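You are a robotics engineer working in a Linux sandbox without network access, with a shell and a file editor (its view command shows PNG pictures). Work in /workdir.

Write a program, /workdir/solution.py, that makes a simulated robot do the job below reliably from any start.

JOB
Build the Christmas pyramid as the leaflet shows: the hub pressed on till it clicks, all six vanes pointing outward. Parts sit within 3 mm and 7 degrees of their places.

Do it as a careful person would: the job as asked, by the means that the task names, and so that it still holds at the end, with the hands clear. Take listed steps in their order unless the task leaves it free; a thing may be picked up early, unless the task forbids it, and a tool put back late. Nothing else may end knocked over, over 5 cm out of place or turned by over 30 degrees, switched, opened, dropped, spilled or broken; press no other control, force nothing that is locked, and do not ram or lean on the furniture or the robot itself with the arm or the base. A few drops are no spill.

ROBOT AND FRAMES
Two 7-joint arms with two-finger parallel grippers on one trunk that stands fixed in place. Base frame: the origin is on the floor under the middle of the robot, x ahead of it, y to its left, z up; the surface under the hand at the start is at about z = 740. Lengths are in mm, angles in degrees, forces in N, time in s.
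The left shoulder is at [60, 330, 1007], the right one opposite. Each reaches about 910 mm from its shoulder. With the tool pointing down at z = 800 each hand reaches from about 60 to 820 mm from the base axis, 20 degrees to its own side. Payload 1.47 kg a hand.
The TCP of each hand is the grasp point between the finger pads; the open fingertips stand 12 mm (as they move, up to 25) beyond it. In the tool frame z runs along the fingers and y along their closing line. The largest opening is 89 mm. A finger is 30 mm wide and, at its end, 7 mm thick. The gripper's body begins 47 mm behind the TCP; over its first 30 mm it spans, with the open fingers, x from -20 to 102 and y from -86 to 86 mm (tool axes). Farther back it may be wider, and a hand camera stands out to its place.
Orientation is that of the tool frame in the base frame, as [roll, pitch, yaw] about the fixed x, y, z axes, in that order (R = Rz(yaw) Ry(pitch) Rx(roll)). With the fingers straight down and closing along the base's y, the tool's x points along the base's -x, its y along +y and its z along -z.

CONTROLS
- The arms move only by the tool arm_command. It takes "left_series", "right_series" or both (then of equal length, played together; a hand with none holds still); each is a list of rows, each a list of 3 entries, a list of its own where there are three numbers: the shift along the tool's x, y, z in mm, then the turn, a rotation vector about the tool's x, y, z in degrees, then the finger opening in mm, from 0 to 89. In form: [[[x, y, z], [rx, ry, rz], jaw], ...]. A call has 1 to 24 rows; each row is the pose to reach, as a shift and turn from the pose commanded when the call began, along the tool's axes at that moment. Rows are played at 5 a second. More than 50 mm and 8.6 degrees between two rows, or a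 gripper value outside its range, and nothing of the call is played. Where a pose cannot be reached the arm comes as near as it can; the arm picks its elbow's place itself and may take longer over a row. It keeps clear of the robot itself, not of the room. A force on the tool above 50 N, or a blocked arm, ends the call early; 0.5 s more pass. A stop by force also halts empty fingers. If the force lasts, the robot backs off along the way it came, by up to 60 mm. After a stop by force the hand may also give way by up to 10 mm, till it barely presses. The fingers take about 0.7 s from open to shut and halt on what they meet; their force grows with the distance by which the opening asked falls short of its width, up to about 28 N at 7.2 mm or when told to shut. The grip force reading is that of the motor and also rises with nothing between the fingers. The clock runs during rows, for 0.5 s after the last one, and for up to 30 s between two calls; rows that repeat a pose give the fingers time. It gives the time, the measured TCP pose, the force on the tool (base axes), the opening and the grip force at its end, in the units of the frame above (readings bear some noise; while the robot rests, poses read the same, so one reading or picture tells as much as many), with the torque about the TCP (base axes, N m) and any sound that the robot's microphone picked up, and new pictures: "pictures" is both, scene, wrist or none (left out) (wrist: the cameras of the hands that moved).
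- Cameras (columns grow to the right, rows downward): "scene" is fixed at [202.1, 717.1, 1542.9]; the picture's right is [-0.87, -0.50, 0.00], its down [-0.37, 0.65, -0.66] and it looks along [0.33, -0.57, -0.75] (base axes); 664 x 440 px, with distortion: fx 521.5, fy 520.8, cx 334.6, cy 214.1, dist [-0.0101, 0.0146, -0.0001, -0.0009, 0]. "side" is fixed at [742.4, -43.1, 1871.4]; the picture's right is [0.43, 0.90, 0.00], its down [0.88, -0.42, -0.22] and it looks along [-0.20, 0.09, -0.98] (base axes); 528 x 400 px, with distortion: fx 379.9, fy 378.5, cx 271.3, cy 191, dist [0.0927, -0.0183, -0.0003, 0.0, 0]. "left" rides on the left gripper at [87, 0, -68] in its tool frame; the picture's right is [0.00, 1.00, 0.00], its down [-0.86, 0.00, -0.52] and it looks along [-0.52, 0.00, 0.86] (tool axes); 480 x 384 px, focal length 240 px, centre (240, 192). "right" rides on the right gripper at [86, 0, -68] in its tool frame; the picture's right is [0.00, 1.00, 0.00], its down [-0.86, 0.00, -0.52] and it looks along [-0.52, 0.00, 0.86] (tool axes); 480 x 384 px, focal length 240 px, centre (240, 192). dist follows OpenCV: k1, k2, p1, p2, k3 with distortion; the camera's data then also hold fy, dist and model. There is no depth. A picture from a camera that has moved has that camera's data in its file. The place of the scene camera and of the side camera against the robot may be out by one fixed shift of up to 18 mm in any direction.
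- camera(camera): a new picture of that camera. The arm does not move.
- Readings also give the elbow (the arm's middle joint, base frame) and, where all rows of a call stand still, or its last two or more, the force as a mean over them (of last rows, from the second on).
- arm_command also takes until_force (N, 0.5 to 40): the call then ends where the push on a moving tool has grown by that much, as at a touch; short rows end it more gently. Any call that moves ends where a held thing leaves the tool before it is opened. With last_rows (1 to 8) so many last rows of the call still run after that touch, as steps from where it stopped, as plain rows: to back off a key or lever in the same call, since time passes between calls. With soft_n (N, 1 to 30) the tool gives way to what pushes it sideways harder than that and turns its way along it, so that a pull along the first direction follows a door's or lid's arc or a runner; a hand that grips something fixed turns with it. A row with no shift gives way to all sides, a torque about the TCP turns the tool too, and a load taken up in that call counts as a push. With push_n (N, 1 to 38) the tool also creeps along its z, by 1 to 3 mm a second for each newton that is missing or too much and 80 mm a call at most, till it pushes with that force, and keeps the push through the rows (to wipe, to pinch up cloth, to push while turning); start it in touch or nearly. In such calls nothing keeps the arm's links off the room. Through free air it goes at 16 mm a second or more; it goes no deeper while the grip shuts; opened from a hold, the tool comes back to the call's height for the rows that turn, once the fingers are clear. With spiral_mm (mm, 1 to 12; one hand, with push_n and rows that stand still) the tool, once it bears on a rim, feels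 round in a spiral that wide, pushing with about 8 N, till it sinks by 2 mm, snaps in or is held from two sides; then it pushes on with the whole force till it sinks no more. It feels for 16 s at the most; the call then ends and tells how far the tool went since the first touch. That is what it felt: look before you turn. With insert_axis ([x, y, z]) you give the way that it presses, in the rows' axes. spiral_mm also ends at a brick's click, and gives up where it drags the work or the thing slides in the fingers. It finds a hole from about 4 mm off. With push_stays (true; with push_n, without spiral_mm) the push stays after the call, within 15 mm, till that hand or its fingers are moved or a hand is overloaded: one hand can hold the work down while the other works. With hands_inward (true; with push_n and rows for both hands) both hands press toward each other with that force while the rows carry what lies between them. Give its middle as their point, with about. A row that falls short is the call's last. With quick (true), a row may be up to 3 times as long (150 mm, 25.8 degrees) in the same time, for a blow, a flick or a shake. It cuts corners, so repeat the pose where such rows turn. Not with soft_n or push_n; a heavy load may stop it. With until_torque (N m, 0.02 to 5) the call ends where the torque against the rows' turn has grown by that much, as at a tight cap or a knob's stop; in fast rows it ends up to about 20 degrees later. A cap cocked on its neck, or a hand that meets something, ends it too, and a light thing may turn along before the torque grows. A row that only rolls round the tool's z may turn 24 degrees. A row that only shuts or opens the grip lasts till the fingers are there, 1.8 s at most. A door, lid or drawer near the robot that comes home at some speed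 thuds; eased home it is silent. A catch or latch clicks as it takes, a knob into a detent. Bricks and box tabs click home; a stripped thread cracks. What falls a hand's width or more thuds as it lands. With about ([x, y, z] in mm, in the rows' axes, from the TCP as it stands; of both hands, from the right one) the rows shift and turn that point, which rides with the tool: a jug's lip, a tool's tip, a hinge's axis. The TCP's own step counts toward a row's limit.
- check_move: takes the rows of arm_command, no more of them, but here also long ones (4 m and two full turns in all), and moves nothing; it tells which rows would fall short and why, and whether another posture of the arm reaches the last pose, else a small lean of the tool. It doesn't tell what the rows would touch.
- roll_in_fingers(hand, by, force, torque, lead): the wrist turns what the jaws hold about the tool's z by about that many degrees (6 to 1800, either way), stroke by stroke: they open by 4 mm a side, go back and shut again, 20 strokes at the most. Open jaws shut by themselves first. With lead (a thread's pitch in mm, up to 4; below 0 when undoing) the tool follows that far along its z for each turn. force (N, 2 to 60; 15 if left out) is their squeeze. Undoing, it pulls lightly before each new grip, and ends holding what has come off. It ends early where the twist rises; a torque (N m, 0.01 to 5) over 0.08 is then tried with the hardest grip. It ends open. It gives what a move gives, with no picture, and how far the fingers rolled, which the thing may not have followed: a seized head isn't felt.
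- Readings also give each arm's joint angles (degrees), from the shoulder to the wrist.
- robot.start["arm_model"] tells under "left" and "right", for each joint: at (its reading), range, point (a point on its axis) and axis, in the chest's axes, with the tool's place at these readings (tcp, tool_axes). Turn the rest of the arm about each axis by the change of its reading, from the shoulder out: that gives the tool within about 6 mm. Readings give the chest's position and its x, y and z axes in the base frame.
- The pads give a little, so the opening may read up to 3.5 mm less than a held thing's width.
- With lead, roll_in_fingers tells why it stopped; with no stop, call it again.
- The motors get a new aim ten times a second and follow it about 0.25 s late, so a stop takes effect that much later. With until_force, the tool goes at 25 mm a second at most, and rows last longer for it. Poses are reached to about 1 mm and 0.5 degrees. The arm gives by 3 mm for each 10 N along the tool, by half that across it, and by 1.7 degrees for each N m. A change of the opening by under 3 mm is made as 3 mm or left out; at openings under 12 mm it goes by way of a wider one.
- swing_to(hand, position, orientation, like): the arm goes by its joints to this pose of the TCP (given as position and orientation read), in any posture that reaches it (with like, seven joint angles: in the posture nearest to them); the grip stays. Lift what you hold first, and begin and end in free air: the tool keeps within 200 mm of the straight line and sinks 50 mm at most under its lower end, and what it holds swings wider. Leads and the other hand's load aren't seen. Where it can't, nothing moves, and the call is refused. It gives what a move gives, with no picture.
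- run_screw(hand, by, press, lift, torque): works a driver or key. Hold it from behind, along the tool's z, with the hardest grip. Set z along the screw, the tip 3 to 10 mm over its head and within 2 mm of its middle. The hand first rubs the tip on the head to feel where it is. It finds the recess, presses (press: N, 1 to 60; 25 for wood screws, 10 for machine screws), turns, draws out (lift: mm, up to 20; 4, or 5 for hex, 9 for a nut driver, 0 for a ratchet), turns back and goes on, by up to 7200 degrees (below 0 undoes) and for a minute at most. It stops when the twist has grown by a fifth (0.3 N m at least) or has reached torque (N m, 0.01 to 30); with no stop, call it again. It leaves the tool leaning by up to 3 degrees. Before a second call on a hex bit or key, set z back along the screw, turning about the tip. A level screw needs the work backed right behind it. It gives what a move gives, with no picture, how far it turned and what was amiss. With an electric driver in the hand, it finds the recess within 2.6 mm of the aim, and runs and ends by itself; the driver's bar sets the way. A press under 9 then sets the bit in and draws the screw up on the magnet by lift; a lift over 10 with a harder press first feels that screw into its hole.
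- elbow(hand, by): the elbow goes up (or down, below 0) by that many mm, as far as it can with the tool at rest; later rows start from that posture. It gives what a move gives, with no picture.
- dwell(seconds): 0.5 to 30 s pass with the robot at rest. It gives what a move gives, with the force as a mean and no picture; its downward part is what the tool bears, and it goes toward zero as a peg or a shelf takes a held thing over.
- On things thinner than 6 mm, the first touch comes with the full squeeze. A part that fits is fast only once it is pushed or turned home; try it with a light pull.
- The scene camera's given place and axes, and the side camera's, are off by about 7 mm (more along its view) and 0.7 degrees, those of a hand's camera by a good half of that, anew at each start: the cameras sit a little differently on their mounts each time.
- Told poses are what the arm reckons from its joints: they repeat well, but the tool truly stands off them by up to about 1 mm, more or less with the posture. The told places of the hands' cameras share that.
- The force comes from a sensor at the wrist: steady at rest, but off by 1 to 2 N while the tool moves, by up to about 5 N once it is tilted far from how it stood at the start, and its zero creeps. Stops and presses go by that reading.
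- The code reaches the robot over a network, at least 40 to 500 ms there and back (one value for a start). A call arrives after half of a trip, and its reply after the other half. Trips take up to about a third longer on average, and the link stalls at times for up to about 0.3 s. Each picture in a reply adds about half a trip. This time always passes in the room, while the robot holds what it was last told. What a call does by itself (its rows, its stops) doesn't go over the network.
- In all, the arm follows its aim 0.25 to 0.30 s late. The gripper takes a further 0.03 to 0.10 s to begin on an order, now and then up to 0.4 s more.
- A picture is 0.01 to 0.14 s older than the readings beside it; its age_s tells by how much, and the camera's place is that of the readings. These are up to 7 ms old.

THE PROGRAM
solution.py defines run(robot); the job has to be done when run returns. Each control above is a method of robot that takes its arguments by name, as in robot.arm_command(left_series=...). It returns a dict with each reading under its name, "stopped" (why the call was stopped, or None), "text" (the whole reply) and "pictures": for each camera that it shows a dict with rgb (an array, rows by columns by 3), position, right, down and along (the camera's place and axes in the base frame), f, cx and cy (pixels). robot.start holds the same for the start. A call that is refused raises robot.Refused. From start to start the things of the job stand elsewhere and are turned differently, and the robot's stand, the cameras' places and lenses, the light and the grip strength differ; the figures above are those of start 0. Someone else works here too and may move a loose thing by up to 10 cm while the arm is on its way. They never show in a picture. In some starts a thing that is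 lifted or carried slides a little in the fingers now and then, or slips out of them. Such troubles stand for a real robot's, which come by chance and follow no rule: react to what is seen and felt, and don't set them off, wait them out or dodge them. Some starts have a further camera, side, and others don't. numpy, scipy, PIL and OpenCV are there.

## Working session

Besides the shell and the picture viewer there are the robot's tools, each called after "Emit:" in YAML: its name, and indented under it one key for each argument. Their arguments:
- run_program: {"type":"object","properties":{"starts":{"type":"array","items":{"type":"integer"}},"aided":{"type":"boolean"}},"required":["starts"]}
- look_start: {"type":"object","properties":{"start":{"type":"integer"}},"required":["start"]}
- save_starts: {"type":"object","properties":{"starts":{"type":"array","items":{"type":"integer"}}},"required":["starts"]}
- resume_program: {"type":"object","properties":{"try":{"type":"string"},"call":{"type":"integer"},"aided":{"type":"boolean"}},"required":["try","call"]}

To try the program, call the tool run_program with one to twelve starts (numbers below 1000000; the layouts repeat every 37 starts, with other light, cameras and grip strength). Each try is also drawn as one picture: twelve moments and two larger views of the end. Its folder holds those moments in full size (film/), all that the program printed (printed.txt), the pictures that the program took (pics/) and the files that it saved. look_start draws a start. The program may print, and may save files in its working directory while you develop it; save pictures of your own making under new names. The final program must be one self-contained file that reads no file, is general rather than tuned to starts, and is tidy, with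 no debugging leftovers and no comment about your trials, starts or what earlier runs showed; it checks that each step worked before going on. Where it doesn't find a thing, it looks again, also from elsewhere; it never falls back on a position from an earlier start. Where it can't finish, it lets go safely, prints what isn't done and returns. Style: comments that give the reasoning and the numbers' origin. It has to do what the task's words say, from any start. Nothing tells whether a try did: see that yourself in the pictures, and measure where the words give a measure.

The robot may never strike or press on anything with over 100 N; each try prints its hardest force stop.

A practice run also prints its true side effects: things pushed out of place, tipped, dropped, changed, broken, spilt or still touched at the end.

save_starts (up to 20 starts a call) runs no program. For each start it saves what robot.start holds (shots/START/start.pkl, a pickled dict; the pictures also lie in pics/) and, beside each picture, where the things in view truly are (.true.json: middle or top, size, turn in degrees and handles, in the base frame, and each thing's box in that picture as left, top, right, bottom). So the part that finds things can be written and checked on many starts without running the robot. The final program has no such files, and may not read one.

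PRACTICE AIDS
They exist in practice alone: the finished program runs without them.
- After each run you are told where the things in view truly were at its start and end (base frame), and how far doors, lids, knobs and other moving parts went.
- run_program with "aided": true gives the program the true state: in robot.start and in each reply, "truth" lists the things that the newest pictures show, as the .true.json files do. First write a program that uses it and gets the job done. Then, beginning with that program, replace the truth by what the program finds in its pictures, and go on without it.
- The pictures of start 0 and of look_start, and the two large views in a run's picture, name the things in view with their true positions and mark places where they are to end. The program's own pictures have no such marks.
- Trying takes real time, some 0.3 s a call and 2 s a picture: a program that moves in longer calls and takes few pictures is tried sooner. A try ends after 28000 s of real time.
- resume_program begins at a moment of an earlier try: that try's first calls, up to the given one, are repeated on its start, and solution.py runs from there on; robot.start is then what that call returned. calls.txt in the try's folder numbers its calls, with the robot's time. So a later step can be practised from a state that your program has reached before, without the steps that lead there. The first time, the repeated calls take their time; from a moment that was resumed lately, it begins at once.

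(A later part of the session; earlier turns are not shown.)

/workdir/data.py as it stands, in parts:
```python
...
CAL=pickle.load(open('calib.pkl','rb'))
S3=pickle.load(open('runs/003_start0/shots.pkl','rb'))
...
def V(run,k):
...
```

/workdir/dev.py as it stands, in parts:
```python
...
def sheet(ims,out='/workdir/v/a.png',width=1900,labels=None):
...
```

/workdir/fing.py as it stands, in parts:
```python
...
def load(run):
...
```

```bash
cd /workdir; cat src/p2_models.py src/p3_vision.py
```

```text
# The kit, as measured in close-ups of the hand cameras. Each part's origin is the middle of its
# lowest face, and its z points up as it sits in the finished pyramid.
BASE_TOP, POST_X = 24.0, 74.0
CUPS = [(x * 69.0, y * 63.0) for x in (1, -1) for y in (1, -1)]
PLATTER_TOP, FIR_CIRCLE = 35.0, 33.0
HUB_TOP, SLOT_CIRCLE = 24.0, 23.5
BLADE = pose((0, 0, 28.0)) @ turn(30 * X)  # the blade's plane, in the vane


def blade_corners(root=4.0, wide=16.5, tip=77.5, thick=1.25):
    edge = [(4.0, root), (tip - 7.0, wide - 0.4), (tip - 4.2, wide - 0.7), (tip - 1.8, wide - 2.1),
            (tip - 0.4, wide - 4.0), (tip, wide - 6.2)]
    return apply(BLADE, [(x, s * y, z) for x, y in edge for s in (1, -1) for z in (thick, -thick)])


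SHAPES = {
    'base': Shape([(slab(95, 90, 12, (0, BASE_TOP)), BROWN)]
                  + [(lathe((17.5, BASE_TOP), (17.5, BASE_TOP + 1.5), centre=c), BRASS) for c in CUPS]
                  + [(lathe((9.5, BASE_TOP), (9.5, 40), centre=c), BRASS) for c in CUPS],
                  [ring(r, BASE_TOP, (x, 0)) for x, r in ((0, 3.4), (POST_X, 6.2), (-POST_X, 6.2))]),
    'spindle': Shape([(lathe((2, 0), (3, 1), (3, 21)), STEEL),
                      (lathe((48, 21), (48, PLATTER_TOP)), WHITE),
                      (lathe((6.5, PLATTER_TOP), (5, 45)), WOOD),
                      (lathe((5, 45), (5, 82)), WOOD),
                      (lathe((5, 82), (7.8, 90), (7.8, 117), (4.5, 123)), WOOD),
                      (lathe((3, 123), (3, 185), (2, 186)), STEEL)],
                     [ring(4.5, PLATTER_TOP, FIR_CIRCLE * heading(a)) for a in (0, 120, 240)]),
    'fir': Shape([(lathe((3, 0), (4.2, 1.3), (4.2, 10)), WOOD),
                  (lathe((11.4, 10), (11.4, 18), (7, 26)), GREEN),
                  (lathe((10.3, 26), (10.3, 34), (6.2, 42)), GREEN),
                  (lathe((8, 42), (0.8, 60)), GREEN)]),
    'post': Shape([(lathe((4.6, 0), (5.9, 1.5), (5.9, 16)), WOOD),
                   (lathe((10.5, 16), (10.5, 32), (7.5, 37)), WOOD),
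                   (lathe((7.5, 37), (8.5, 44), (8.5, 112), (7.5, 119)), WOOD),
                   (lathe((7.5, 119), (10.5, 124), (10.5, 140)), WOOD),
                   (lathe((4.2, 140), (4.2, 152.5), (3, 154)), WOOD)]),
    'bar': Shape([(slab(90, 14, 6, (0, 16)), RED)],
                 [ring(r, z, (x, 0))[::way] for x, r in ((0, 3.7), (POST_X, 4.7), (-POST_X, 4.7))
                  for z, way in ((16, 1), (0, -1))]),
    'candle': Shape([(lathe((5.8, 0), (6.9, 1.2), (6.9, 62), (2, 68)), RED)]),
    'hub': Shape([(lathe((31.5, 0), (31.5, HUB_TOP)), WOOD),
                  (lathe((7, HUB_TOP), (7, 42), (3, 48)), RED)],
                 [slot(SLOT_CIRCLE * heading(a) + HUB_TOP * Z, a, 4.6, 3.1) for a in range(0, 360, 60)]),
    'vane': Shape([(np.vstack([box((-4.5, 4.5), (-3, 3), (1, 48)), box((-3.6, 3.6), (-2.1, 2.1), (0,))]), WOOD),
                   (blade_corners(), WOOD)]),
}


# The gripper, from the task's figures and from pictures that the hands took of their fingers.
def fingertip(opening):
    """How far the fingertips stand beyond the TCP: each finger swings on links 54 mm long."""
    return -28.5 + np.sqrt(54.25 ** 2 - (opening / 2 - 9.1) ** 2)


def finger_pieces(opening):
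    """One finger's rubber pad, the plate under the pad, and the bracket behind that."""
    tip, y = fingertip(opening), opening * 0.502 + 0.06
    return [apply(pose((0, y, tip - short - half_z)) @ turn(-90 * X), slab(half_x, half_z, rounding, ys))
            for half_x, half_z, rounding, short, ys in ((14.8, 18.5, 3.3, 1.2, (0, 2)),
                                                        (16.0, 19.0, 4.2, 0.0, (2, 6.85)),
                                                        (8.1, 16.0, 4.0, 9.6, (6, 13.6)))]


def both_sides(pieces):
    return [corners * [1, side, 1] for side in (1, -1) for corners in pieces]


@lru_cache(maxsize=None)
def pads(opening):
    return Shape([(corners, BLACK) for corners in both_sides(finger_pieces(opening))])


def link_pieces(opening):
    """One finger's knuckle with its inner link, and the two legs of its outer link."""
    tip, y = fingertip(opening), opening / 2
    knuckle = box((-14.5, 14.5), (y + 2, y + 19), (tip - 53, tip - 38))
    elbow = box((-7.5, 7.5), (y + 28, min(y + 53, 62 + 0.55 * y)), (tip - 80, tip - 63))
    return [np.vstack([knuckle, box((-14.5, 14.5), (13, 27), (-75,))]),
            np.vstack([knuckle * [0.52, 1, 1], elbow]),
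            np.vstack([elbow, box((-7.5, 7.5), (35,), (-100, -80))])]


@lru_cache(maxsize=None)
def links(opening):
    return Shape([(corners, BLACK) for corners in both_sides(link_pieces(opening))])


# The gripper's housing and flange, the box on its back, the camera's strut, and the camera.
HOUSING = Shape([(np.vstack([box((-20, 20), (-46, 46), (-45,)), box((-28, 28), (-51, 51), (-90,)),
                             box((-38, 38), (-42, 42), (-150, -190))]), WHITE),
                 (box((-58, -25), (-15, 15), (-121, -80)), BLACK),
                 (np.vstack([box((35,), (-6, 6), (-127, -113)), box((86,), (-6, 6), (-95, -82))]), BLACK),
                 (apply(pose((93, 0, -81)) @ turn(-31 * Y), box((-15, 15), (-15, 15), (-15, 15))), BLACK)])


# ---------------------------------------------------------------------------------------------
# Pictures
# ---------------------------------------------------------------------------------------------

def ramp(value, zero, one):
    return np.clip((value - zero) / (one - zero), 0, 1)


def sample(image, uv):
    """The image between its pixels. A pixel's middle is at its index plus a half."""
    flat = (uv.reshape(-1, uv.shape[-2], 2) - 0.5).astype(np.float32)
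    out = cv2.remap(image, flat, None, cv2.INTER_LINEAR, borderMode=cv2.BORDER_REPLICATE)
    return out.reshape(uv.shape[:-1] + image.shape[2:])


class View:
    """One picture, its camera's pose, and the grippers that may hide things in it."""

    def __init__(self, picture, camera, screens=(), cloth=None):
        self.rgb = cv2.GaussianBlur(picture['rgb'].astype(np.float32), (0, 0), 0.6)
        self.size = np.array(self.rgb.shape[1::-1])
        self.f, self.centre = picture['f'], np.array([picture['cx'], picture['cy']])
        self.camera, self.screens = camera, list(screens)
        self.cloth = cloth
        self.maps = None

    @property
    def eye(self):
        return self.camera[:3, 3]

    def project(self, points):
        local = (points - self.eye) @ self.camera[:3, :3]
        depth = np.maximum(local[..., 2], 5.0)
        return local[..., :2] / depth[..., None] * self.f + self.centre, depth

    def rays(self, uv):
        flat = (np.asarray(uv, float) - self.centre) / self.f
        return np.concatenate([flat, np.ones_like(flat[..., :1])], -1) @ self.camera[:3, :3].T

    def at_height(self, uv, z):
        rays = self.rays(uv)
        return self.eye + rays * (z - self.eye[2]) / np.minimum(rays[..., 2:], -1e-3)

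    def shows(self, uv, border=4):
        return ((uv > border) & (uv < self.size - border)).all(-1)

    def colour(self, which):
        if self.maps is None:
            self.maps = colour_maps(self.rgb, self.cloth)
        return self.maps[which]


def hidden(eye, points, screens):
    """Which of the points lie behind one of the (shape, pose) screens."""
    out = np.zeros(len(points), bool)
    if not len(points):
        return out
    rays = points - eye
    for shape, at in screens:
        to_middle = apply(at, shape.middle) - eye
        along = np.clip(rays @ to_middle / (rays ** 2).sum(1), 0, 1)
        near = ~out & (norm(rays * along[:, None] - to_middle) < shape.radius)
        if near.any():
            back = inv(at)
            out[near] = (shape.entries(apply(back, eye), apply(back, points[near])) < 1).any(1)
    return out


def outline(view, shape, at, screens, spacing):
    """Samples of the shape's visible outline and hole rims, about `spacing` pixels apart.

    Gives their places on the shape, their outward normals in the picture, the colour inside of
    each, and the share of a full step that each stands for.
    """
    eye = apply(inv(at), view.eye)
    front = shape.planes[:, :3] @ eye + shape.planes[:, 3] > 0
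    rim = front[shape.face_a] != front[shape.face_b]
    a, b, piece = shape.edge_a[rim], shape.edge_b[rim], shape.piece[rim]
    inner, colour = shape.centres[piece], shape.colours[piece]
    for hole in shape.holes:
        middle = hole.mean(0)
        if unit(np.cross(hole[0] - middle, hole[1] - middle)) @ unit(eye - middle) > 0.25:
            a, b = np.vstack([a, hole]), np.vstack([b, np.roll(hole, 1, 0)])
            inner = np.vstack([inner, np.tile(middle, (len(hole), 1))])
            colour = np.r_[colour, np.full(len(hole), HOLE)]
            piece = np.r_[piece, np.full(len(hole), -1)]
    # A hole's rim is short but sharp, and it is what the parts go into, so it gets more samples.
    steps = norm(view.project(apply(at, a))[0] - view.project(apply(at, b))[0]) / spacing
    steps = np.minimum(steps * np.where(colour == HOLE, 2.5, 1), 200)
    count = np.ceil(steps).astype(int)
    edge = np.repeat(np.arange(len(a)), count)
    share = (np.arange(len(edge)) - np.repeat(np.cumsum(count) - count, count) + 0.5) / count[edge]
    points = a[edge] + share[:, None] * (b - a)[edge]
    outward = unit(np.cross(a - eye, b - eye))
    outward = (outward * np.sign(((a - inner) * outward).sum(1))[:, None])[edge]
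    colour, piece, weight = colour[edge], piece[edge], steps[edge] / count[edge]
    uv, depth = view.project(apply(at, points))
    pixel = outward * (depth / view.f)[:, None]
    # No edge shows where a piece is hidden by another, or passes before one of its own colour.
    entries = shape.entries(eye, points + 0.7 * pixel)
    entries[piece[:, None] == np.arange(entries.shape[1])] = np.inf
    alike = shape.colours == colour[:, None]
    seen = view.shows(uv) & (depth > 20) & ~((entries < 0.995) | (alike & np.isfinite(entries))).any(1)
    for side in (3, -2):
        seen[seen] = ~hidden(view.eye, apply(at, (points + side * pixel)[seen]), screens)
    normal = unit(outward @ at[:3, :3].T @ view.camera[:3, :2])
    return points[seen], normal[seen], colour[seen], weight[seen]


def find_edges(view, uv, normal, colour, reach):
    """Looks along each normal for steps of colour that fit the part; gives the best three."""
    offsets = np.arange(-reach - 2, reach + 2.01, 0.5)
    line = uv[:, None] + offsets[:, None] * normal[:, None]
    across = (normal[:, ::-1] * [1, -1])[:, None] * np.where(colour == HOLE, 0.5, 1.0)[:, None, None]
    rgb = sum(sample(view.rgb, line + side * across) for side in (-1, 0, 1)) / 3
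    step = rgb[:, 2:] - rgb[:, :-2]
    size = norm(step)[:, 2:-2]
    level = norm(rgb)[:, 4:-4] + 40
    match = np.zeros(line.shape[:2])
    for which in np.unique(colour):
        if which not in (HOLE, STEEL):
            match[colour == which] = sample(view.colour(which), line[colour == which])
    inside, outside = match[:, :-8], match[:, 8:]
    fits = (0.1 + 0.9 * inside) * (1 - 0.6 * outside)
    brighter = step.sum(2)[:, 3:-3] > 0
    fits[colour == HOLE] = brighter[colour == HOLE]
    fits[colour == BLACK] *= brighter[colour == BLACK]
    fits[colour == STEEL] = 0.6
    before, here, after = size[:, :-2], size[:, 1:-1], size[:, 2:]
    contrast = here / level
    worth = fits * ramp(contrast, 0.015, 0.07) * (1 + contrast) * ((here >= before) & (here > after))
    peak = offsets[4:-4] + 0.25 * (before - after) / np.minimum(before - 2 * here + after, -1e-6)
    best = np.argsort(-worth, 1)[:, :3]
    return np.take_along_axis(peak, best, 1), np.take_along_axis(worth, best, 1)


class Body:
    """A shape whose pose is to be measured, with how far off its guessed pose may be.

    `doubt` is along and about the body's own axes (mm, degrees), the turns about `pivot`.
    """

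    def __init__(self, shape, at, doubt, pivot=None):
        self.shape, self.at = shape, at.copy()
        self.pivot = shape.middle if pivot is None else np.asarray(pivot, float)
        self.guess, self.doubt = at.copy(), np.asarray(doubt, float)
        self.support, self.length, self.spread = 0.0, 0.0, self.doubt

    def strayed(self):
        move = inv(self.guess) @ self.at
        return np.r_[apply(move, self.pivot) - self.pivot, rotvec(move)]

    def nudge(self, step):
        self.at = self.at @ pose(step[:3]) @ turn(step[3:], self.pivot)

    def shape_in(self, view):
        return self.shape

    def unsure(self, point):
        """The largest standard error of a point of the body."""
        lever = np.c_[np.eye(3), np.radians(np.cross(np.eye(3), point - self.pivot)).T]
        return np.sqrt(np.linalg.eigvalsh(lever @ self.covariance @ lever.T)[-1])


def fit(views, bodies, screens=(), reaches=(8, 5, 3, 2), slack=0.05, spacing=4.0):
    """Moves the bodies till their outlines lie on the edges in the views.

    Each round looks for edges within a shorter reach (pixels) and solves a robust least squares
    problem. Every view after the first may shift by about `slack` mm, since two arms, or two
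    postures of one, do not reckon quite alike. Leaves in each body the share of its outline that
    lies on edges (support), that outline's length in pixels, and its pose's covariance.
    """
    first_shift = 6 * len(bodies)
    doubt = np.concatenate([body.doubt for body in bodies] + [np.full(3, 0.01), np.full(3 * len(views) - 3, slack)])
    shifts = np.zeros((len(views), 3))
    for reach in reaches:
        rows, places, worths, weights, owners = [], [], [], [], []
        for (v, view), (k, body) in itertools.product(enumerate(views), enumerate(bodies)):
            moved = pose(shifts[v])
            others = [(other.shape_in(view), moved @ other.at) for other in bodies if other is not body]
            at = moved @ body.at
            points, normal, colour, weight = outline(view, body.shape_in(view), at,
                                                     [*view.screens, *screens, *others], spacing)
            if not len(points):
                continue
            uv, depth = view.project(apply(at, points))
            place, worth = find_edges(view, uv, normal, colour, reach)
            # Pixels along the normal for each mm that the point moves.
            pull = np.c_[normal * view.f, -(normal * (uv - view.centre)).sum(1)] / depth[:, None]
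            pull = pull @ view.camera[:3, :3].T
            local = pull @ at[:3, :3]
            row = np.zeros((len(points), len(doubt)))
            row[:, 6 * k:6 * k + 6] = np.c_[local, np.radians(np.cross(points - body.pivot, local))]
            row[:, first_shift + 3 * v:first_shift + 3 * v + 3] = pull
            for store, value in zip((rows, places, worths, weights, owners),
                                    (row, place, worth, weight, np.full(len(points), k))):
                store.append(value)
        if not rows:
            for body in bodies:
                body.support, body.length, body.covariance = 0.0, 0.0, np.diag(body.doubt ** 2)
            return bodies
        row, place, worth, weight, owner = map(np.concatenate, (rows, places, worths, weights, owners))
        strayed = np.concatenate([body.strayed() for body in bodies] + [shifts.ravel()])
        step, every = np.zeros(len(doubt)), np.arange(len(row))
        for width in reach * np.array([0.8, 0.55, 0.4, 0.3, 0.25]):
            miss = place - (row @ step)[:, None]
            trust = worth / (1 + (miss / width) ** 2) ** 2
            best = trust.argmax(1)
            # Neighbouring samples err alike, so each counts as if it were good to 0.7 px only.
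            weighted = row.T * (weight * np.minimum(trust[every, best], 1) / 0.7 ** 2)
            information = weighted @ row + np.diag(doubt ** -2.0)
            step = np.linalg.solve(information, weighted @ place[every, best] - strayed / doubt ** 2)
        for k, body in enumerate(bodies):
            body.nudge(step[6 * k:6 * k + 6])
        shifts += step[first_shift:].reshape(-1, 3)
    on_edge = (ramp(worth, 0.08, 0.3) * ramp(np.abs(place - (row @ step)[:, None]), 1.4, 0.7)).max(1)
    covariance = np.linalg.inv(information)
    for k, body in enumerate(bodies):
        mine = weight * (owner == k)
        body.length = mine.sum() * spacing
        body.support = (mine * on_edge).sum() / max(mine.sum(), 1e-6)
        body.covariance = covariance[6 * k:6 * k + 6, 6 * k:6 * k + 6]
    return bodies


def cloth_colour(rgb):
    """The colour of the green table in a picture, or None where too little of it shows."""
    r, g, b = np.moveaxis(rgb[::3, ::3].astype(float) + 1, 2, 0)
    green = (g > 1.12 * r) & (g < 1.9 * r) & (g > 1.02 * b) & (g > 70)
    if green.mean() < 0.03:
        return None
    lit = green & (g >= np.percentile(g[green], 40))
    return np.array([np.median(channel[lit]) for channel in (r, g, b)])


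def colour_maps(rgb, cloth):
    """How well each pixel fits each of the kit's colours, from 0 to 1.

    Colours are taken as logarithmic ratios to the table's, which removes a camera's cast and gain.
    """
    r, g, b = np.moveaxis(np.log((cv2.GaussianBlur(rgb, (0, 0), 0.5) + 6) / (cloth + 6)), 2, 0)
    red, blue, light = r - g, b - g, g
    return {
        WOOD: ramp(red, .2, .3) * ramp(red, .8, .66) * ramp(blue, .14, .06) * ramp(blue, -.6, -.45) * ramp(light, -.75, -.45),
        BROWN: ramp(red, .35, .48) * ramp(red, 1.1, .95) * ramp(light, .0, -.15) * ramp(blue, -.6, -.45),
        RED: ramp(red, .75, .95) * ramp(blue, -.05, .1),
        GREEN: ramp(red, -.1, -.25) * ramp(light, -.1, -.3),
        WHITE: ramp(red, .15, .25) * ramp(red, .5, .42) * ramp(blue, .0, .07) * ramp(blue, .28, .2) * ramp(light, -.2, .05),
        BRASS: ramp(blue, -.25, -.45) * ramp(red, .15, .3),
        BLACK: ramp(light, -.7, -1.0) * ramp(red, .0, .12),
    }
```

```bash
cd /workdir; cat dev.py data.py tune.py t1.py kin0.py lib0.py tr.py
```

```text
import glob,os,sys,pickle,time
exec(compile(''.join(open(f).read() for f in sorted(glob.glob('/workdir/src/p*.py'))),'/workdir/_all.py','exec'))
open('/workdir/_all.py','w').write(''.join(open(f).read() for f in sorted(glob.glob('/workdir/src/p*.py'))))
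np.set_printoptions(precision=2,suppress=True,linewidth=200)
def told(p):
    C=np.c_[p['right'],p['down'],p['along']];u,_,v=np.linalg.svd(C);return pose(p['position'],u@v)
def draw(view,items,screens=(),sc=3,crop=True,pad=25,size=None):
    P=[]
    for shape,at in items:
        pts,n,c,w=outline(view,shape,at,[*view.screens,*screens,*[i for i in items if i[1] is not at]],3)
        if len(pts): P.append(view.project(apply(at,pts))[0])
    P=np.vstack(P) if P else np.array([[240,192.]])
    lo=np.maximum(P.min(0)-pad,0).astype(int);hi=np.minimum(P.max(0)+pad,view.size).astype(int)
    if not crop: lo,hi=np.array([0,0]),view.size
    if size: sc=min(6,size/max(hi-lo))
    im=cv2.resize(view.rgb[lo[1]:hi[1],lo[0]:hi[0],::-1].astype(np.uint8),None,fx=sc,fy=sc,interpolation=cv2.INTER_CUBIC)
    for u in (P-lo)*sc: cv2.circle(im,tuple(np.round((u-.5)*16).astype(int)),16 if sc>1.5 else 8,(255,0,255),-1,cv2.LINE_AA,4)
    return im[::-1,::-1].copy()
def sheet(ims,out='/workdir/v/a.png',width=1900,labels=None):
    rows=[[]];w=0
    for k,i in enumerate(ims):
        if labels: i=i.copy();cv2.putText(i,str(labels[k]),(2,12),0,.45,(0,0,0),3);cv2.putText(i,str(labels[k]),(2,12),0,.45,(0,255,255),1)
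        if w+i.shape[1]>width and rows[-1]: rows.append([]);w=0
        rows[-1].append(i);w+=i.shape[1]+2
    R=[]
    for r in rows:
        h=max(i.shape[0] for i in r);R.append(np.hstack([cv2.copyMakeBorder(i,0,h-i.shape[0]+2,0,2,0) for i in r]))
    w=max(r.shape[1] for r in R)
    cv2.imwrite(out,np.vstack([cv2.copyMakeBorder(r,0,0,0,w-r.shape[1],0) for r in R]))
from tune import *
CAL=pickle.load(open('calib.pkl','rb'))
S3=pickle.load(open('runs/003_start0/shots.pkl','rb'))
MOUNT={}
for run,(S,CT) in CAL.items():
  for side in('left','right'):
    C,t=CT[side];vs=[]
    for k,p in S.items():
        if (k.startswith('jaw'+side) and p['arms'][side][2]>10) or k=='cal'+side+'0':
            w=round(p['arms'][side][2],1);v=View(p,pose(t,C),cloth=cloth_colour(p['rgb']));v.w=w;vs.append(v);v.screens=[(links(w),np.eye(4))]
    b=Body(pads(89),np.eye(4),[5,5,5,.3,.3,.3]);b.shape_in=lambda v:pads(v.w);fit(vs,[b]);MOUNT[run,side]=inv(b.at)@pose(t,C)
def V(run,k):
    if run=='003':
        p=S3[k];side='right' if k[0] in 'hvd' else 'left';T=pose(p['tp'],p['tR']);M=MOUNT['004_start0',side];scr=[(pads(89),T),(links(89),T)]
    else:
        p=CAL[run][0][k];side=p['side'];T=pose(*p['arms'][side][:2]);M=MOUNT[run,side];scr=[]
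        for s,a in p['arms'].items():
            t=pose(*a[:2]);w=round(a[2]);scr+=[(pads(w),t),(links(w),t)]+([(HOUSING,t)] if s!=side else [])
    c=cloth_colour(p['rgb']);v=View(p,T@M,scr,c if c is not None else np.array([125,160,145.]));v.p=p
    return v
from dev import *
def tune(make,par,data,iters=5,sig=1.0,reach=2.5,fixed=()):
    """make(par,view)->Shape ; data: list of (views, Body)"""
    names=[k for k in par if k not in fixed];p0=dict(par);par=dict(par)
    for it in range(iters):
        cache={}
        def sh(k,v):
            key=(k,getattr(v,'w',0))
            if key not in cache:
                q=dict(par)
                if k: q[k]+=.15
                cache[key]=make(q,v)
            return cache[key]
        n=len(names);H=np.zeros((n,n));g=np.zeros(n);allr=[]
        for views,b in data:
            b.shape_in=lambda v:sh(None,v)
            fit(views,[b],reaches=(6,4,3,2) if it==0 else (3,2),slack=getattr(b,'slack',.05))
            J=[];r=[];W=[]
            for vi,v in enumerate(views):
                pts,nr,c,w=outline(v,sh(None,v),b.at,v.screens,3)
                if not len(pts): continue
                uv,depth=v.project(apply(b.at,pts));pl,wo=find_edges(v,uv,nr,c,3)
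                tr=wo/(1+(pl/1.)**2)**2;k=tr.argmax(1);e=np.arange(len(k));pl=pl[e,k];tr=np.minimum(tr[e,k],1)
                pull=np.c_[nr*v.f,-(nr*(uv-v.centre)).sum(1)]/depth[:,None]@v.camera[:3,:3].T;loc=pull@b.at[:3,:3]
                cols=[]
                for nm in names:
                    q,n2,c2,_=outline(v,sh(nm,v),b.at,[],1);u2=v.project(apply(b.at,q))[0]
                    d,i=cKDTree(np.c_[u2,n2*6]).query(np.c_[uv,nr*6]);cols.append(np.where(d<2,((u2[i]-uv)*n2[i]).sum(1)/.15,0))
                S=np.zeros((len(pts),3*len(views)));S[:,3*vi:3*vi+3]=pull
                J.append(np.c_[np.array(cols).T,loc,np.radians(np.cross(pts-b.pivot,loc)),S]);r.append(pl);W.append(w*tr/.5**2)
            J,r,W=map(np.concatenate,(J,r,W));allr.append(np.abs(r[W>.5]))
            A=(J.T*W)@J;bb=(J.T*W)@r
            A[n:,n:]+=np.diag(np.r_[b.doubt,[getattr(b,'slack',.05)]*(3*len(views))]**-2.);bb[n:n+6]-=b.strayed()/b.doubt**2
            K=A[:n,n:]@np.linalg.inv(A[n:,n:]);H+=A[:n,:n]-K@A[n:,:n];g+=bb[:n]-K@bb[n:]
        H+=np.eye(n)/sig**2;g-=np.array([par[k]-p0[k] for k in names])/sig**2
        d=np.linalg.solve(H,g)
        for k,x in zip(names,d): par[k]+=x
    sd=np.sqrt(np.diag(np.linalg.inv(H)))
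    print('mad',np.median(np.concatenate(allr)).round(3),' '.join(f'{k}={par[k]:.2f}±{s:.2f}' for k,s in zip(names,sd)))
    return par
from data import *
ims=[]
def go(name,make,par,data,**kw):
    for vs,b in data: b.slack=.4
    par=tune(make,par,data,**kw)
    for vs,b in data: print('  ',name,b.at[:3,3],rotvec(b.at),round(b.support,2))
    vs,b=data[0]
    for v in vs[:3]: ims.append(draw(v,[(make(par,v),b.at)],size=310,pad=8))
def mkv(q,v):
    B=pose((0,0,q['bz']))@turn(q['pitch']*5*X);tip=q['tip'];r=q['r'];w=q['wide']
    e=[(4,q['root'])]+[(tip-r+r*np.sin(a),w-r+r*np.cos(a)) for a in np.radians([-9,15,40,65,90])]
    return Shape([(np.vstack([box((-q['sx'],q['sx']),(-q['sy'],q['sy']),(q['ch'],q['len'])),box((q['c']-q['sx'],q['sx']-q['c']),(q['c']-q['sy'],q['sy']-q['c']),(0,))]),WOOD),(apply(B,[(x,s*y,z) for x,y in e for s in(1,-1) for z in(q['th'],-q['th'])]),WOOD)])
def lying(c,yaw,s):
    return pose(c)@turn(yaw*Z)@turn(-8*Y)@turn(s*86*X)@pose((-36.5,0,-24))
data=[]
for run,ks,c,yaw in(('005_start46',['va2','va3','va4','va5','va6'],(434,-298,749),76),('005_start9',['va2','va3','va4','va5','va6'],(434,-298,749),76),('003',['v1','v2','v3','hub','hub2'],(426,-116,749),72),('003',['v1','v2','v3','hub','hub2'],(368,-41,749),84)):
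    vs=[V(run,k) for k in ks];bs=[]
    for s in(1,-1):
        b=Body(SHAPES['vane'],lying(c,yaw,s),[5,5,5,8,8,8]);fit(vs,[b],reaches=(10,8,5,3,2),slack=.4);bs.append(b)
    print([round(b.support,2) for b in bs]);data.append((vs,max(bs,key=lambda b:b.support)))
go('vane',mkv,dict(bz=28,pitch=6,tip=77.5,r=6,wide=16.5,root=4,sx=4.5,sy=3,len=48,ch=1,c=.9,th=1.25),data)
def mkh(q,v): return Shape([(lathe((q['R'],0),(q['R'],q['h'])),WOOD),(lathe((q['kr'],q['h']),(q['kr'],q['k1']),(q['kt'],q['k2'])),RED)],[slot(q['sc']*heading(a)+q['h']*Z,a,q['sx'],q['sy']) for a in range(0,360,60)])
data=[([V(r,f'hub{k}') for k in range(4)],Body(SHAPES['hub'],pose((369.5,-72,740)),[5,5,.5,.2,.2,8])) for r in('005_start46','005_start9')]
go('hub',mkh,dict(R=31.5,h=24,kr=7,k1=42,kt=3,k2=48,sc=23.5,sx=4.6,sy=3.1),data)
def mkb(q,v):
    h=q['h'];C=[(x*q['cx'],y*q['cy']) for x in(1,-1) for y in(1,-1)]
    return Shape([(slab(q['x'],q['y'],q['r'],(0,h)),BROWN)]+[(lathe((q['fr'],h),(q['fr'],h+q['fh']),centre=c),BRASS) for c in C]+[(lathe((q['tr'],h),(q['tr'],q['th']),centre=c),BRASS) for c in C],[ring(r,h,(x,0)) for x,r in((0,q['h0']),(q['px'],q['h1']),(-q['px'],q['h1']))])
def cals(r): return [V(r,k) for k in CAL[r][0] if k.startswith('cal')]
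data=[([V('003',k) for k in('base','base2','bar','fir')]+cals('004_start0'),Body(SHAPES['base'],pose((608,77,740))@turn(-94*Z),[3,3,.3,.1,.1,2]))]+[(cals(r),Body(SHAPES['base'],pose((485,157,740))@turn(-7*Z),[3,3,.3,.1,.1,2])) for r in('005_start46','005_start9')]
go('base',mkb,dict(h=24,cx=69,cy=63,x=95,y=90,r=12,fr=17.5,fh=1.5,tr=9.5,th=40,h0=3.4,h1=6.2,px=74),data,iters=4)
def mkr(q,v): return Shape([(slab(q['x'],q['y'],q['r'],(0,q['h'])),RED)],[ring(r,q['h'],(x,0)) for x,r in((0,q['h0']),(q['px'],q['h1']),(-q['px'],q['h1']))])
data=[([V('003',k) for k in('bar','fir','v1','v2','v3')]+cals('004_start0'),Body(SHAPES['bar'],pose((423,50,740))@turn(-90*Z),[3,3,.3,.1,.1,2]))]+[(cals(r),Body(SHAPES['bar'],pose((330,128,740))@turn(79*Z),[3,3,.3,.1,.1,2])) for r in('005_start46','005_start9')]
go('bar',mkr,dict(h=16,x=90,y=14,r=6,h0=3.7,h1=4.7,px=74),data,iters=4)
sheet(ims)
class Kin:
    def __init__(s,robot,side):
        m=robot.start['arm_model'][side];o=np.array(robot.start['chest position'])
        s.at=np.array(m['at']);s.rng=np.array(m['range']);s.pt=np.array(m['point'])+o
        s.ax=np.array(m['axis']);s.ax/=np.linalg.norm(s.ax,axis=1)[:,None]
        s.p0=np.array(m['tcp'])+o;s.R0=np.array(m['tool_axes']).T
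        s.K=np.array([np.cross(np.eye(3),a) for a in s.ax])
    def fk(s,q):
        q=np.atleast_2d(q);n=len(q);R=np.tile(np.eye(3),(n,1,1));t=np.zeros((n,3));P=[];A=[]
        for j in range(7):
            P.append(R@s.pt[j]+t);A.append(R@s.ax[j])
            a=np.radians(q[:,j]-s.at[j])[:,None,None]
            R=R@(np.eye(3)+np.sin(a)*s.K[j]+(1-np.cos(a))*(s.K[j]@s.K[j]));t=P[-1]-R@s.pt[j]
        return R@s.p0+t,R@s.R0,np.stack(P,1),np.stack(A,1)
    def ik(s,p,R,cur):
        rng=np.random.default_rng(0)
        q=np.array([[0,10,0,100,0,70,0]]*16,float)+rng.normal(size=(16,7))*[30,10,20,10,20,10,100];q[0]=cur
        for it in range(60):
            tp,tR,P,A=s.fk(q)
            e=np.c_[(p-tp)/300,Rot.from_matrix(R@tR.transpose(0,2,1)).as_rotvec()]
            J=np.concatenate([np.cross(A,tp[:,None]-P)/300,A],2).transpose(0,2,1)
            Ji=J.transpose(0,2,1)@np.linalg.inv(J@J.transpose(0,2,1)+1e-3*np.eye(6))
            z=-np.radians(q*[0,0,.2,0,.05,0,.03])*(it<45)
            dq=(Ji@(e-(J@z[...,None])[...,0])[...,None])[...,0]+z
            dq=np.degrees(dq);dq/=np.maximum(1,np.abs(dq).max(1)/25)[:,None]
            q=np.clip(q+dq,s.rng[:,0]+10,s.rng[:,1]-10)
        ok=np.linalg.norm(e,axis=1)<2e-3
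        if not ok.any(): return None
        c=np.abs(q[:,2])+np.abs(q[:,4])*.5+np.abs(q[:,0])*.3+np.abs(q-cur).sum(1)*.1+1e5*~ok
        return q[c.argmin()]
import numpy as np, pickle, time
from scipy.spatial.transform import Rotation as Rot
import cv2
np.set_printoptions(precision=2,suppress=True,linewidth=200)
def rpy(o): return Rot.from_euler('xyz',o,degrees=True).as_matrix()
def rv(v): return Rot.from_rotvec(np.radians(np.asarray(v,float))).as_matrix()
DOWN=np.diag([-1.,1,-1])
def down(yaw=0,pitch=0,roll=0):
    return rv([0,0,yaw])@rv([0,-pitch,0])@rv([roll,0,0])@DOWN
class Arm:
    def __init__(s,robot,side):
        s.r=robot;s.side=side;s.take(robot.start);s.cp=s.p.copy();s.cR=s.R.copy();s.jaw=89
    def take(s,r):
        s.last=r
        s.p=np.array(r[s.side+'_position'],float);s.R=rpy(r[s.side+'_orientation']);s.w=r[s.side+'_width'];s.f=np.array(r[s.side+'_force']);s.q=r[s.side+'_joint angles']
    def move(s,p=None,R=None,jaw=None,step=45,rstep=8,pic=None,hold=0,**kw):
        p=s.cp if p is None else np.array(p,float);R=s.cR if R is None else R
        if jaw is not None: s.jaw=jaw
        w=Rot.from_matrix(s.cR.T@R).as_rotvec()
        n=int(max(1,np.ceil(np.linalg.norm(p-s.cp)/step),np.ceil(np.degrees(np.linalg.norm(w))/rstep)))
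        P=[(s.cp+(p-s.cp)*(i+1)/n,s.cR@Rot.from_rotvec(w*(i+1)/n).as_matrix()) for i in range(n)]
        P+=[P[-1]]*hold
        while P:
            k=min(len(P),24); c,P=P[:k],P[k:]
            rows=[[(s.cR.T@(a-s.cp)).tolist(),np.degrees(Rot.from_matrix(s.cR.T@b).as_rotvec()).tolist(),s.jaw] for a,b in c]
            r=s.r.arm_command(**{s.side+'_series':rows},pictures=(pic if pic and not P else 'none'),**kw)
            s.take(r); s.cp,s.cR=c[-1]
            if r['stopped'] or (np.linalg.norm(s.cp-s.p)>3 and not kw):
                print('STOP',r['stopped'],s.cp-s.p,extra(r)); s.cp,s.cR=s.p.copy(),s.R.copy(); break
        return r
    def swing(s,p,R,like=None):
        kw={} if like is None else dict(like=list(map(float,like)))
        t=s.last['t']
        try: r=s.r.swing_to(hand=s.side,position=list(map(float,p)),orientation=Rot.from_matrix(R).as_euler('xyz',degrees=True).tolist(),**kw)
        except s.r.Refused as e:
            print('REFUSED',s.side,np.round(p),e); return False
        s.take(r);s.cp=np.array(p,float);s.cR=R
        print('swing',s.side,np.round(p),s.p-p,round(np.degrees(Rot.from_matrix(s.R.T@R).magnitude()),2),r['t'],s.q,r['stopped'],extra(r))
        return True
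    def campose(s,target,dist,R):
        return np.array(target,float)-R@(np.array([87,0,-68])+dist*np.array([-.517,0,.856]))
def extra(r):
    return [l for l in r['text'].split('\n') if not l.startswith(('t:','left_','right_','chest'))]
SH={}
def snap(robot,side,name):
    r=robot.camera(camera=side)
    d=dict(r['pictures'][side]);d['side']=side
    d['read']={k:v for k,v in r.items() if k not in('pictures',)}
    SH[name]=d
    return r
def save(): pickle.dump(SH,open('shots.pkl','wb'))
import json,glob,sys
def truth(i):
    seen={}
    for f in glob.glob(f'shots/{i}/pics/*.true.json'):
        for t in json.load(open(f))['things']:
            seen[(t['name'],tuple(t['centre']))]=t
    return [seen[k] for k in sorted(seen)]
if __name__=='__main__':
    import collections
    by=collections.defaultdict(list)
    for i in range(37):
        for t in truth(i): by[t['name']].append((i,t))
    for n,l in by.items():
        print(n,len(l),set(tuple(t['size']) for i,t in l), set(k for i,t in l for k in t))
        if n in('red candle','turned post'): l=l[:8]
        print('; '.join(f"{i}:{int(t['centre'][0])},{int(t['centre'][1])},{int(t['centre'][2])} y{int(t['yaw'])} t{t['tilt']}" for i,t in l))
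```

View /workdir/start0/pics/000_scene.png

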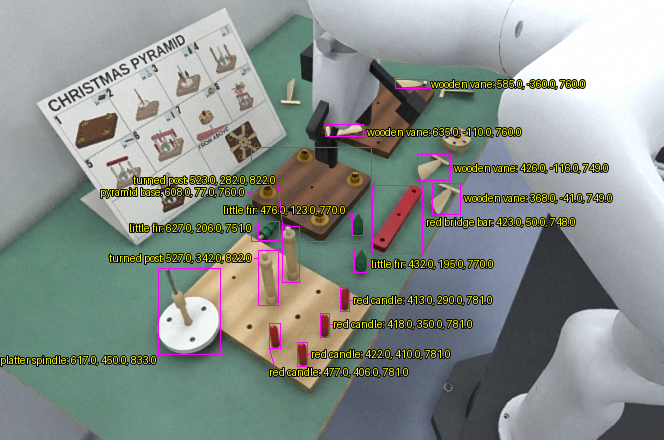

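```bash
cd /workdir; cat solution.py | tail -90; ls runs/*; ls v | head -50; python -c "
import pickle
s=pickle.load(open('shots/0/start.pkl','rb'))
print(s.keys()); print(s['arm_model']); print({k:(v.keys()) for k,v in s['pictures'].items()})"
```

```text
    def swing(s,p,R,like=None):
        kw={} if like is None else dict(like=list(map(float,like)))
        t=s.last['t']
        try: r=s.r.swing_to(hand=s.side,position=list(map(float,p)),orientation=Rot.from_matrix(R).as_euler('xyz',degrees=True).tolist(),**kw)
        except s.r.Refused as e:
            print('REFUSED',s.side,np.round(p),e); return False
        s.take(r);s.cp=np.array(p,float);s.cR=R
        print('swing',s.side,np.round(p),s.p-p,round(np.degrees(Rot.from_matrix(s.R.T@R).magnitude()),2),r['t'],s.q,r['stopped'],extra(r))
        return True
    def campose(s,target,dist,R):
        return np.array(target,float)-R@(np.array([87,0,-68])+dist*np.array([-.517,0,.856]))
def extra(r):
    return [l for l in r['text'].split('\n') if not l.startswith(('t:','left_','right_','chest'))]
SH={}
def snap(robot,side,name):
    r=robot.camera(camera=side)
    d=dict(r['pictures'][side]);d['side']=side
    d['read']={k:v for k,v in r.items() if k not in('pictures',)}
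    SH[name]=d
    return r
def save(): pickle.dump(SH,open('shots.pkl','wb'))
class Kin:
    def __init__(s,robot,side):
        m=robot.start['arm_model'][side];o=np.array(robot.start['chest position'])
        s.at=np.array(m['at']);s.rng=np.array(m['range']);s.pt=np.array(m['point'])+o
        s.ax=np.array(m['axis']);s.ax/=np.linalg.norm(s.ax,axis=1)[:,None]
        s.p0=np.array(m['tcp'])+o;s.R0=np.array(m['tool_axes']).T
        s.K=np.array([np.cross(np.eye(3),a) for a in s.ax])
    def fk(s,q):
        q=np.atleast_2d(q);n=len(q);R=np.tile(np.eye(3),(n,1,1));t=np.zeros((n,3));P=[];A=[]
        for j in range(7):
            P.append(R@s.pt[j]+t);A.append(R@s.ax[j])
            a=np.radians(q[:,j]-s.at[j])[:,None,None]
            R=R@(np.eye(3)+np.sin(a)*s.K[j]+(1-np.cos(a))*(s.K[j]@s.K[j]));t=P[-1]-R@s.pt[j]
        return R@s.p0+t,R@s.R0,np.stack(P,1),np.stack(A,1)
    def ik(s,p,R,cur):
        rng=np.random.default_rng(0)
        q=np.array([[0,10,0,100,0,70,0]]*16,float)+rng.normal(size=(16,7))*[30,10,20,10,20,10,100];q[0]=cur
        for it in range(60):
            tp,tR,P,A=s.fk(q)
            e=np.c_[(p-tp)/300,Rot.from_matrix(R@tR.transpose(0,2,1)).as_rotvec()]
            J=np.concatenate([np.cross(A,tp[:,None]-P)/300,A],2).transpose(0,2,1)
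            Ji=J.transpose(0,2,1)@np.linalg.inv(J@J.transpose(0,2,1)+1e-3*np.eye(6))
            z=-np.radians(q*[0,0,.2,0,.05,0,.03])*(it<45)
            dq=(Ji@(e-(J@z[...,None])[...,0])[...,None])[...,0]+z
            dq=np.degrees(dq);dq/=np.maximum(1,np.abs(dq).max(1)/25)[:,None]
            q=np.clip(q+dq,s.rng[:,0]+10,s.rng[:,1]-10)
        ok=np.linalg.norm(e,axis=1)<2e-3
        if not ok.any(): return None
        c=np.abs(q[:,2])+np.abs(q[:,4])*.5+np.abs(q[:,0])*.3+np.abs(q-cur).sum(1)*.1+1e5*~ok
        return q[c.argmin()]
def run(robot):
    L=Arm(robot,'left');Rr=Arm(robot,'right')
    for a in(L,Rr): a.k=Kin(robot,a.side)
    def S(a,name):
        r=snap(robot,a.side,name); SH[name]['arms']={b.side:(b.p.copy(),b.R.copy(),b.w,b.q) for b in(L,Rr)}; return r
    def go(a,p,R,up=0):
        q=a.k.ik(np.array(p,float),R,np.array(a.q))
        if q is None: print('noik',p);return False
        if up:
            if a.cp[2]<up: a.move([a.cp[0],a.cp[1],up])
            q=a.k.ik(np.array([p[0],p[1],max(up,p[2])],float),R,np.array(a.q))
            if q is None or not a.swing([p[0],p[1],max(up,p[2])],R,q): return False
            if p[2]<up: a.move(p,hold=1)
            return True
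        t=a.last['t'];q0=np.array(a.q)
        ok=a.swing(p,R,q)
        print('   want',q,'dq',np.abs(q-q0).max(),'dt',a.last['t']-t,'fkerr',a.k.fk(a.q)[0][0]-a.p)
        return ok
    def look(a,name,t,d,R,up=0):
        if go(a,a.campose(t,d,R),R,up): S(a,name)
    # start 9: base at 485,157
    B=[470,100,762]
    for a,o in((L,Rr),(Rr,L)):
        sg=1 if a is L else -1
        go(o,[300,-sg*520,1050],down(-sg*60))
        for k,(yaw,pit,roll,d) in enumerate([(0,-10,0,300),(0,25,0,330),(-40,0,0,300),(-80,-10,0,290),(-120,-20,0,290),(-170,-25,0,290),(60,-10,0,290),(110,-20,0,290),(0,-10,-25,300),(0,-10,25,320),(0,0,0,400),(0,-10,0,230)]):
            look(a,f'cal{a.side}{k}',B if a is L else [450,20,762],d,down(yaw*sg,pit,roll*sg),up=0 if k else 1000)
        go(a,[560,sg*330,1000],down(0,-10)) if a is Rr else go(a,[480,-60,1000],down(0,-10))
        for j in(89,70,50,30,14,0):
            a.move(jaw=j,hold=3);S(a,f'jaw{a.side}{j}')
        a.move(jaw=89,hold=2)
    look(Rr,'leaf0',[750,0,880],420,down(0,25))
    look(Rr,'leaf1',[750,0,880],420,down(40,25))
    look(Rr,'leaf2',[750,0,880],480,down(65,35))
    for k,(yaw,pit) in enumerate([(0,-20),(0,15),(60,5),(120,0),(-60,0),(-120,0),(180,-10)]):
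        look(Rr,f'va{k}',[434,-298,749],150,down(yaw,pit),up=900)
    for k,(yaw,pit) in enumerate([(0,-20),(0,15),(70,15),(-70,10)]):
        look(Rr,f'hub{k}',[350,-65,765],150,down(yaw,pit),up=900)
    save()
runs/003_start0:
calls.txt
film
film.png
pics
printed.txt
shots.pkl
solution.py

runs/004_start0:
calls.txt
film
film.png
pics
printed.txt
shots.pkl
solution.py

runs/005_start46:
calls.txt
film
film.png
pics
printed.txt
shots.pkl
solution.py

runs/005_start9:
calls.txt
film
film.png
pics
printed.txt
shots.pkl
solution.py
a.png
b.png
s0.png
s1.png
dict_keys(['stopped', 'text', 't', 'left_position', 'left_orientation', 'left_force', 'left_moment', 'left_width', 'left_grasp_force', 'left_joint angles', 'left_elbow', 'right_position', 'right_orientation', 'right_force', 'right_moment', 'right_width', 'right_grasp_force', 'right_joint angles', 'right_elbow', 'chest position', 'chest axes', 'pictures', 'arm_model'])
{'left': {'at': [67.49, -17.66, -44.21, 113.34, -12.43, 79.75, -153.13], 'range': [[-175.0, 175.0], [-116.0, 118.0], [-175.0, 175.0], [-3.0, 181.0], [-175.0, 175.0], [-95.0, 178.0], [-175.0, 175.0]], 'point': [[60.0, 330.0, 0.0], [60.0, 330.0, 0.0], [26.0, 412.1, 279.2], [73.5, 393.0, 290.6], [393.6, 249.3, 304.2], [393.6, 249.3, 304.2], [461.4, 215.0, 207.2]], 'axis': [[0.0, 0.0, -1.0], [0.9238, 0.3829, 0.0], [0.1162, -0.2803, -0.9529], [0.4077, 0.8883, -0.2116], [-0.8776, 0.4452, 0.1779], [0.4524, 0.8918, 0.0002], [-0.0002, -0.0002, 1.0]], 'slides': [False, False, False, False, False, False, False], 'tcp': [461.5, 215.0, 57.4], 'tool_axes': [[-1.0, 0.0005, -0.0002], [0.0005, 1.0, 0.0002], [0.0002, 0.0002, -1.0]]}, 'right': {'at': [47.81, -19.11, -11.03, 118.87, -3.65, 79.96, -142.0], 'range': [[-175.0, 175.0], [-116.0, 118.0], [-175.0, 175.0], [-3.0, 181.0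], [-175.0, 175.0], [-95.0, 178.0], [-175.0, 175.0]], 'point': [[60.0, -330.0, 0.0], [60.0, -330.0, 0.0], [-4.4, -401.1, 276.9], [35.7, -371.7, 293.7], [315.1, -159.6, 310.0], [315.1, -159.6, 310.0], [375.0, -112.9, 212.9]], 'axis': [[0.0, 0.0, 1.0], [-0.7409, 0.6716, 0.0], [-0.2198, -0.2425, 0.9449], [-0.6058, 0.7932, 0.0626], [0.7758, 0.6063, -0.1749], [-0.6158, 0.7879, -0.0001], [-0.0004, -0.0004, -1.0]], 'slides': [False, False, False, False, False, False, False], 'tcp': [374.9, -112.9, 63.1], 'tool_axes': [[-1.0, -0.0002, 0.0004], [-0.0002, 1.0, -0.0004], [-0.0004, -0.0004, -1.0]]}}
{'scene': dict_keys(['position', 'right', 'down', 'along', 'f', 'cx', 'cy', 'fy', 'dist', 'model', 'age_s', 'rgb']), 'right': dict_keys(['position', 'right', 'down', 'along', 'f', 'cx', 'cy', 'age_s', 'rgb']), 'left': dict_keys(['position', 'right', 'down', 'along', 'f', 'cx', 'cy', 'age_s', 'rgb']), 'side': dict_keys(['position', 'right', 'down', 'along', 'f', 'cx', 'cy', 'fy', 'dist', 'model', 'age_s', 'rgb'])}
```

```bash
cd /workdir; cat > t2.py <<'E'
from data import *
ims=[]
for k in('leaf0','leaf1','leaf2'):
    v=V('005_start9',k);ims.append(cv2.resize(v.p['rgb'][::-1,::-1,::-1],None,fx=1.3,fy=1.3,interpolation=cv2.INTER_CUBIC))
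for k in('calleft0','calleft1','calleft10'):
    v=V('005_start9',k);ims.append(cv2.resize(v.p['rgb'][::-1,::-1,::-1],None,fx=1.3,fy=1.3,interpolation=cv2.INTER_CUBIC))
sheet(ims)
print(list(CAL['005_start9'][0]),list(CAL['004_start0'][0]),list(S3))
E
python t2.py
```

```text
['calleft0', 'calleft1', 'calleft3', 'calleft4', 'calleft5', 'calleft6', 'calleft7', 'calleft9', 'calleft10', 'calleft11', 'jawleft89', 'jawleft70', 'jawleft50', 'jawleft30', 'jawleft14', 'jawleft0', 'calright0', 'calright1', 'calright3', 'calright4', 'calright5', 'calright6', 'calright7', 'calright9', 'calright10', 'calright11', 'jawright89', 'jawright70', 'jawright50', 'jawright30', 'jawright14', 'jawright0', 'leaf0', 'leaf1', 'leaf2', 'va2', 'va3', 'va4', 'va5', 'va6', 'hub0', 'hub1', 'hub2', 'hub3'] ['calleft0', 'calleft1', 'calleft2', 'calleft3', 'calleft4', 'calleft5', 'calleft6', 'calleft7', 'jawleft60', 'jawleft30', 'jawleft0', 'calright0', 'calright1', 'calright2', 'calright3', 'calright4', 'calright5', 'calright6', 'calright7', 'jawright60', 'jawright30', 'jawright0', 'g_side', 'g_side_near', 'g_side_near0', 'g_back_near', 'g_back_near50', 'g_back_near20', 'g_back_near0', 'g_back0', 'g_back', 'candle_pre', 'candle_grip', 'candle_own', 'candle_side', 'candle_side2', 'post_pre', 'post_grip', 'post_own', 'post_side', 'post_side2', 'fir_pre', 'fir_grip', 'fir_own', 'fir_side', 'fir_side2', 'spindle_pre', 'spindle_grip', 'spindle_own', 'spindle_side', 'spindle_side2', 'cup0', 'cup1'] ['leaf0', 'leaf1', 'leaf2', 'leaf3', 'leaf4', 'leaf5', 'leaf6', 'base', 'base2', 'bar', 'fir', 'firl', 'board', 'spin', 'hub', 'hub2', 'v1', 'v2', 'v3', 'v4', 'v5', 'dark']
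```

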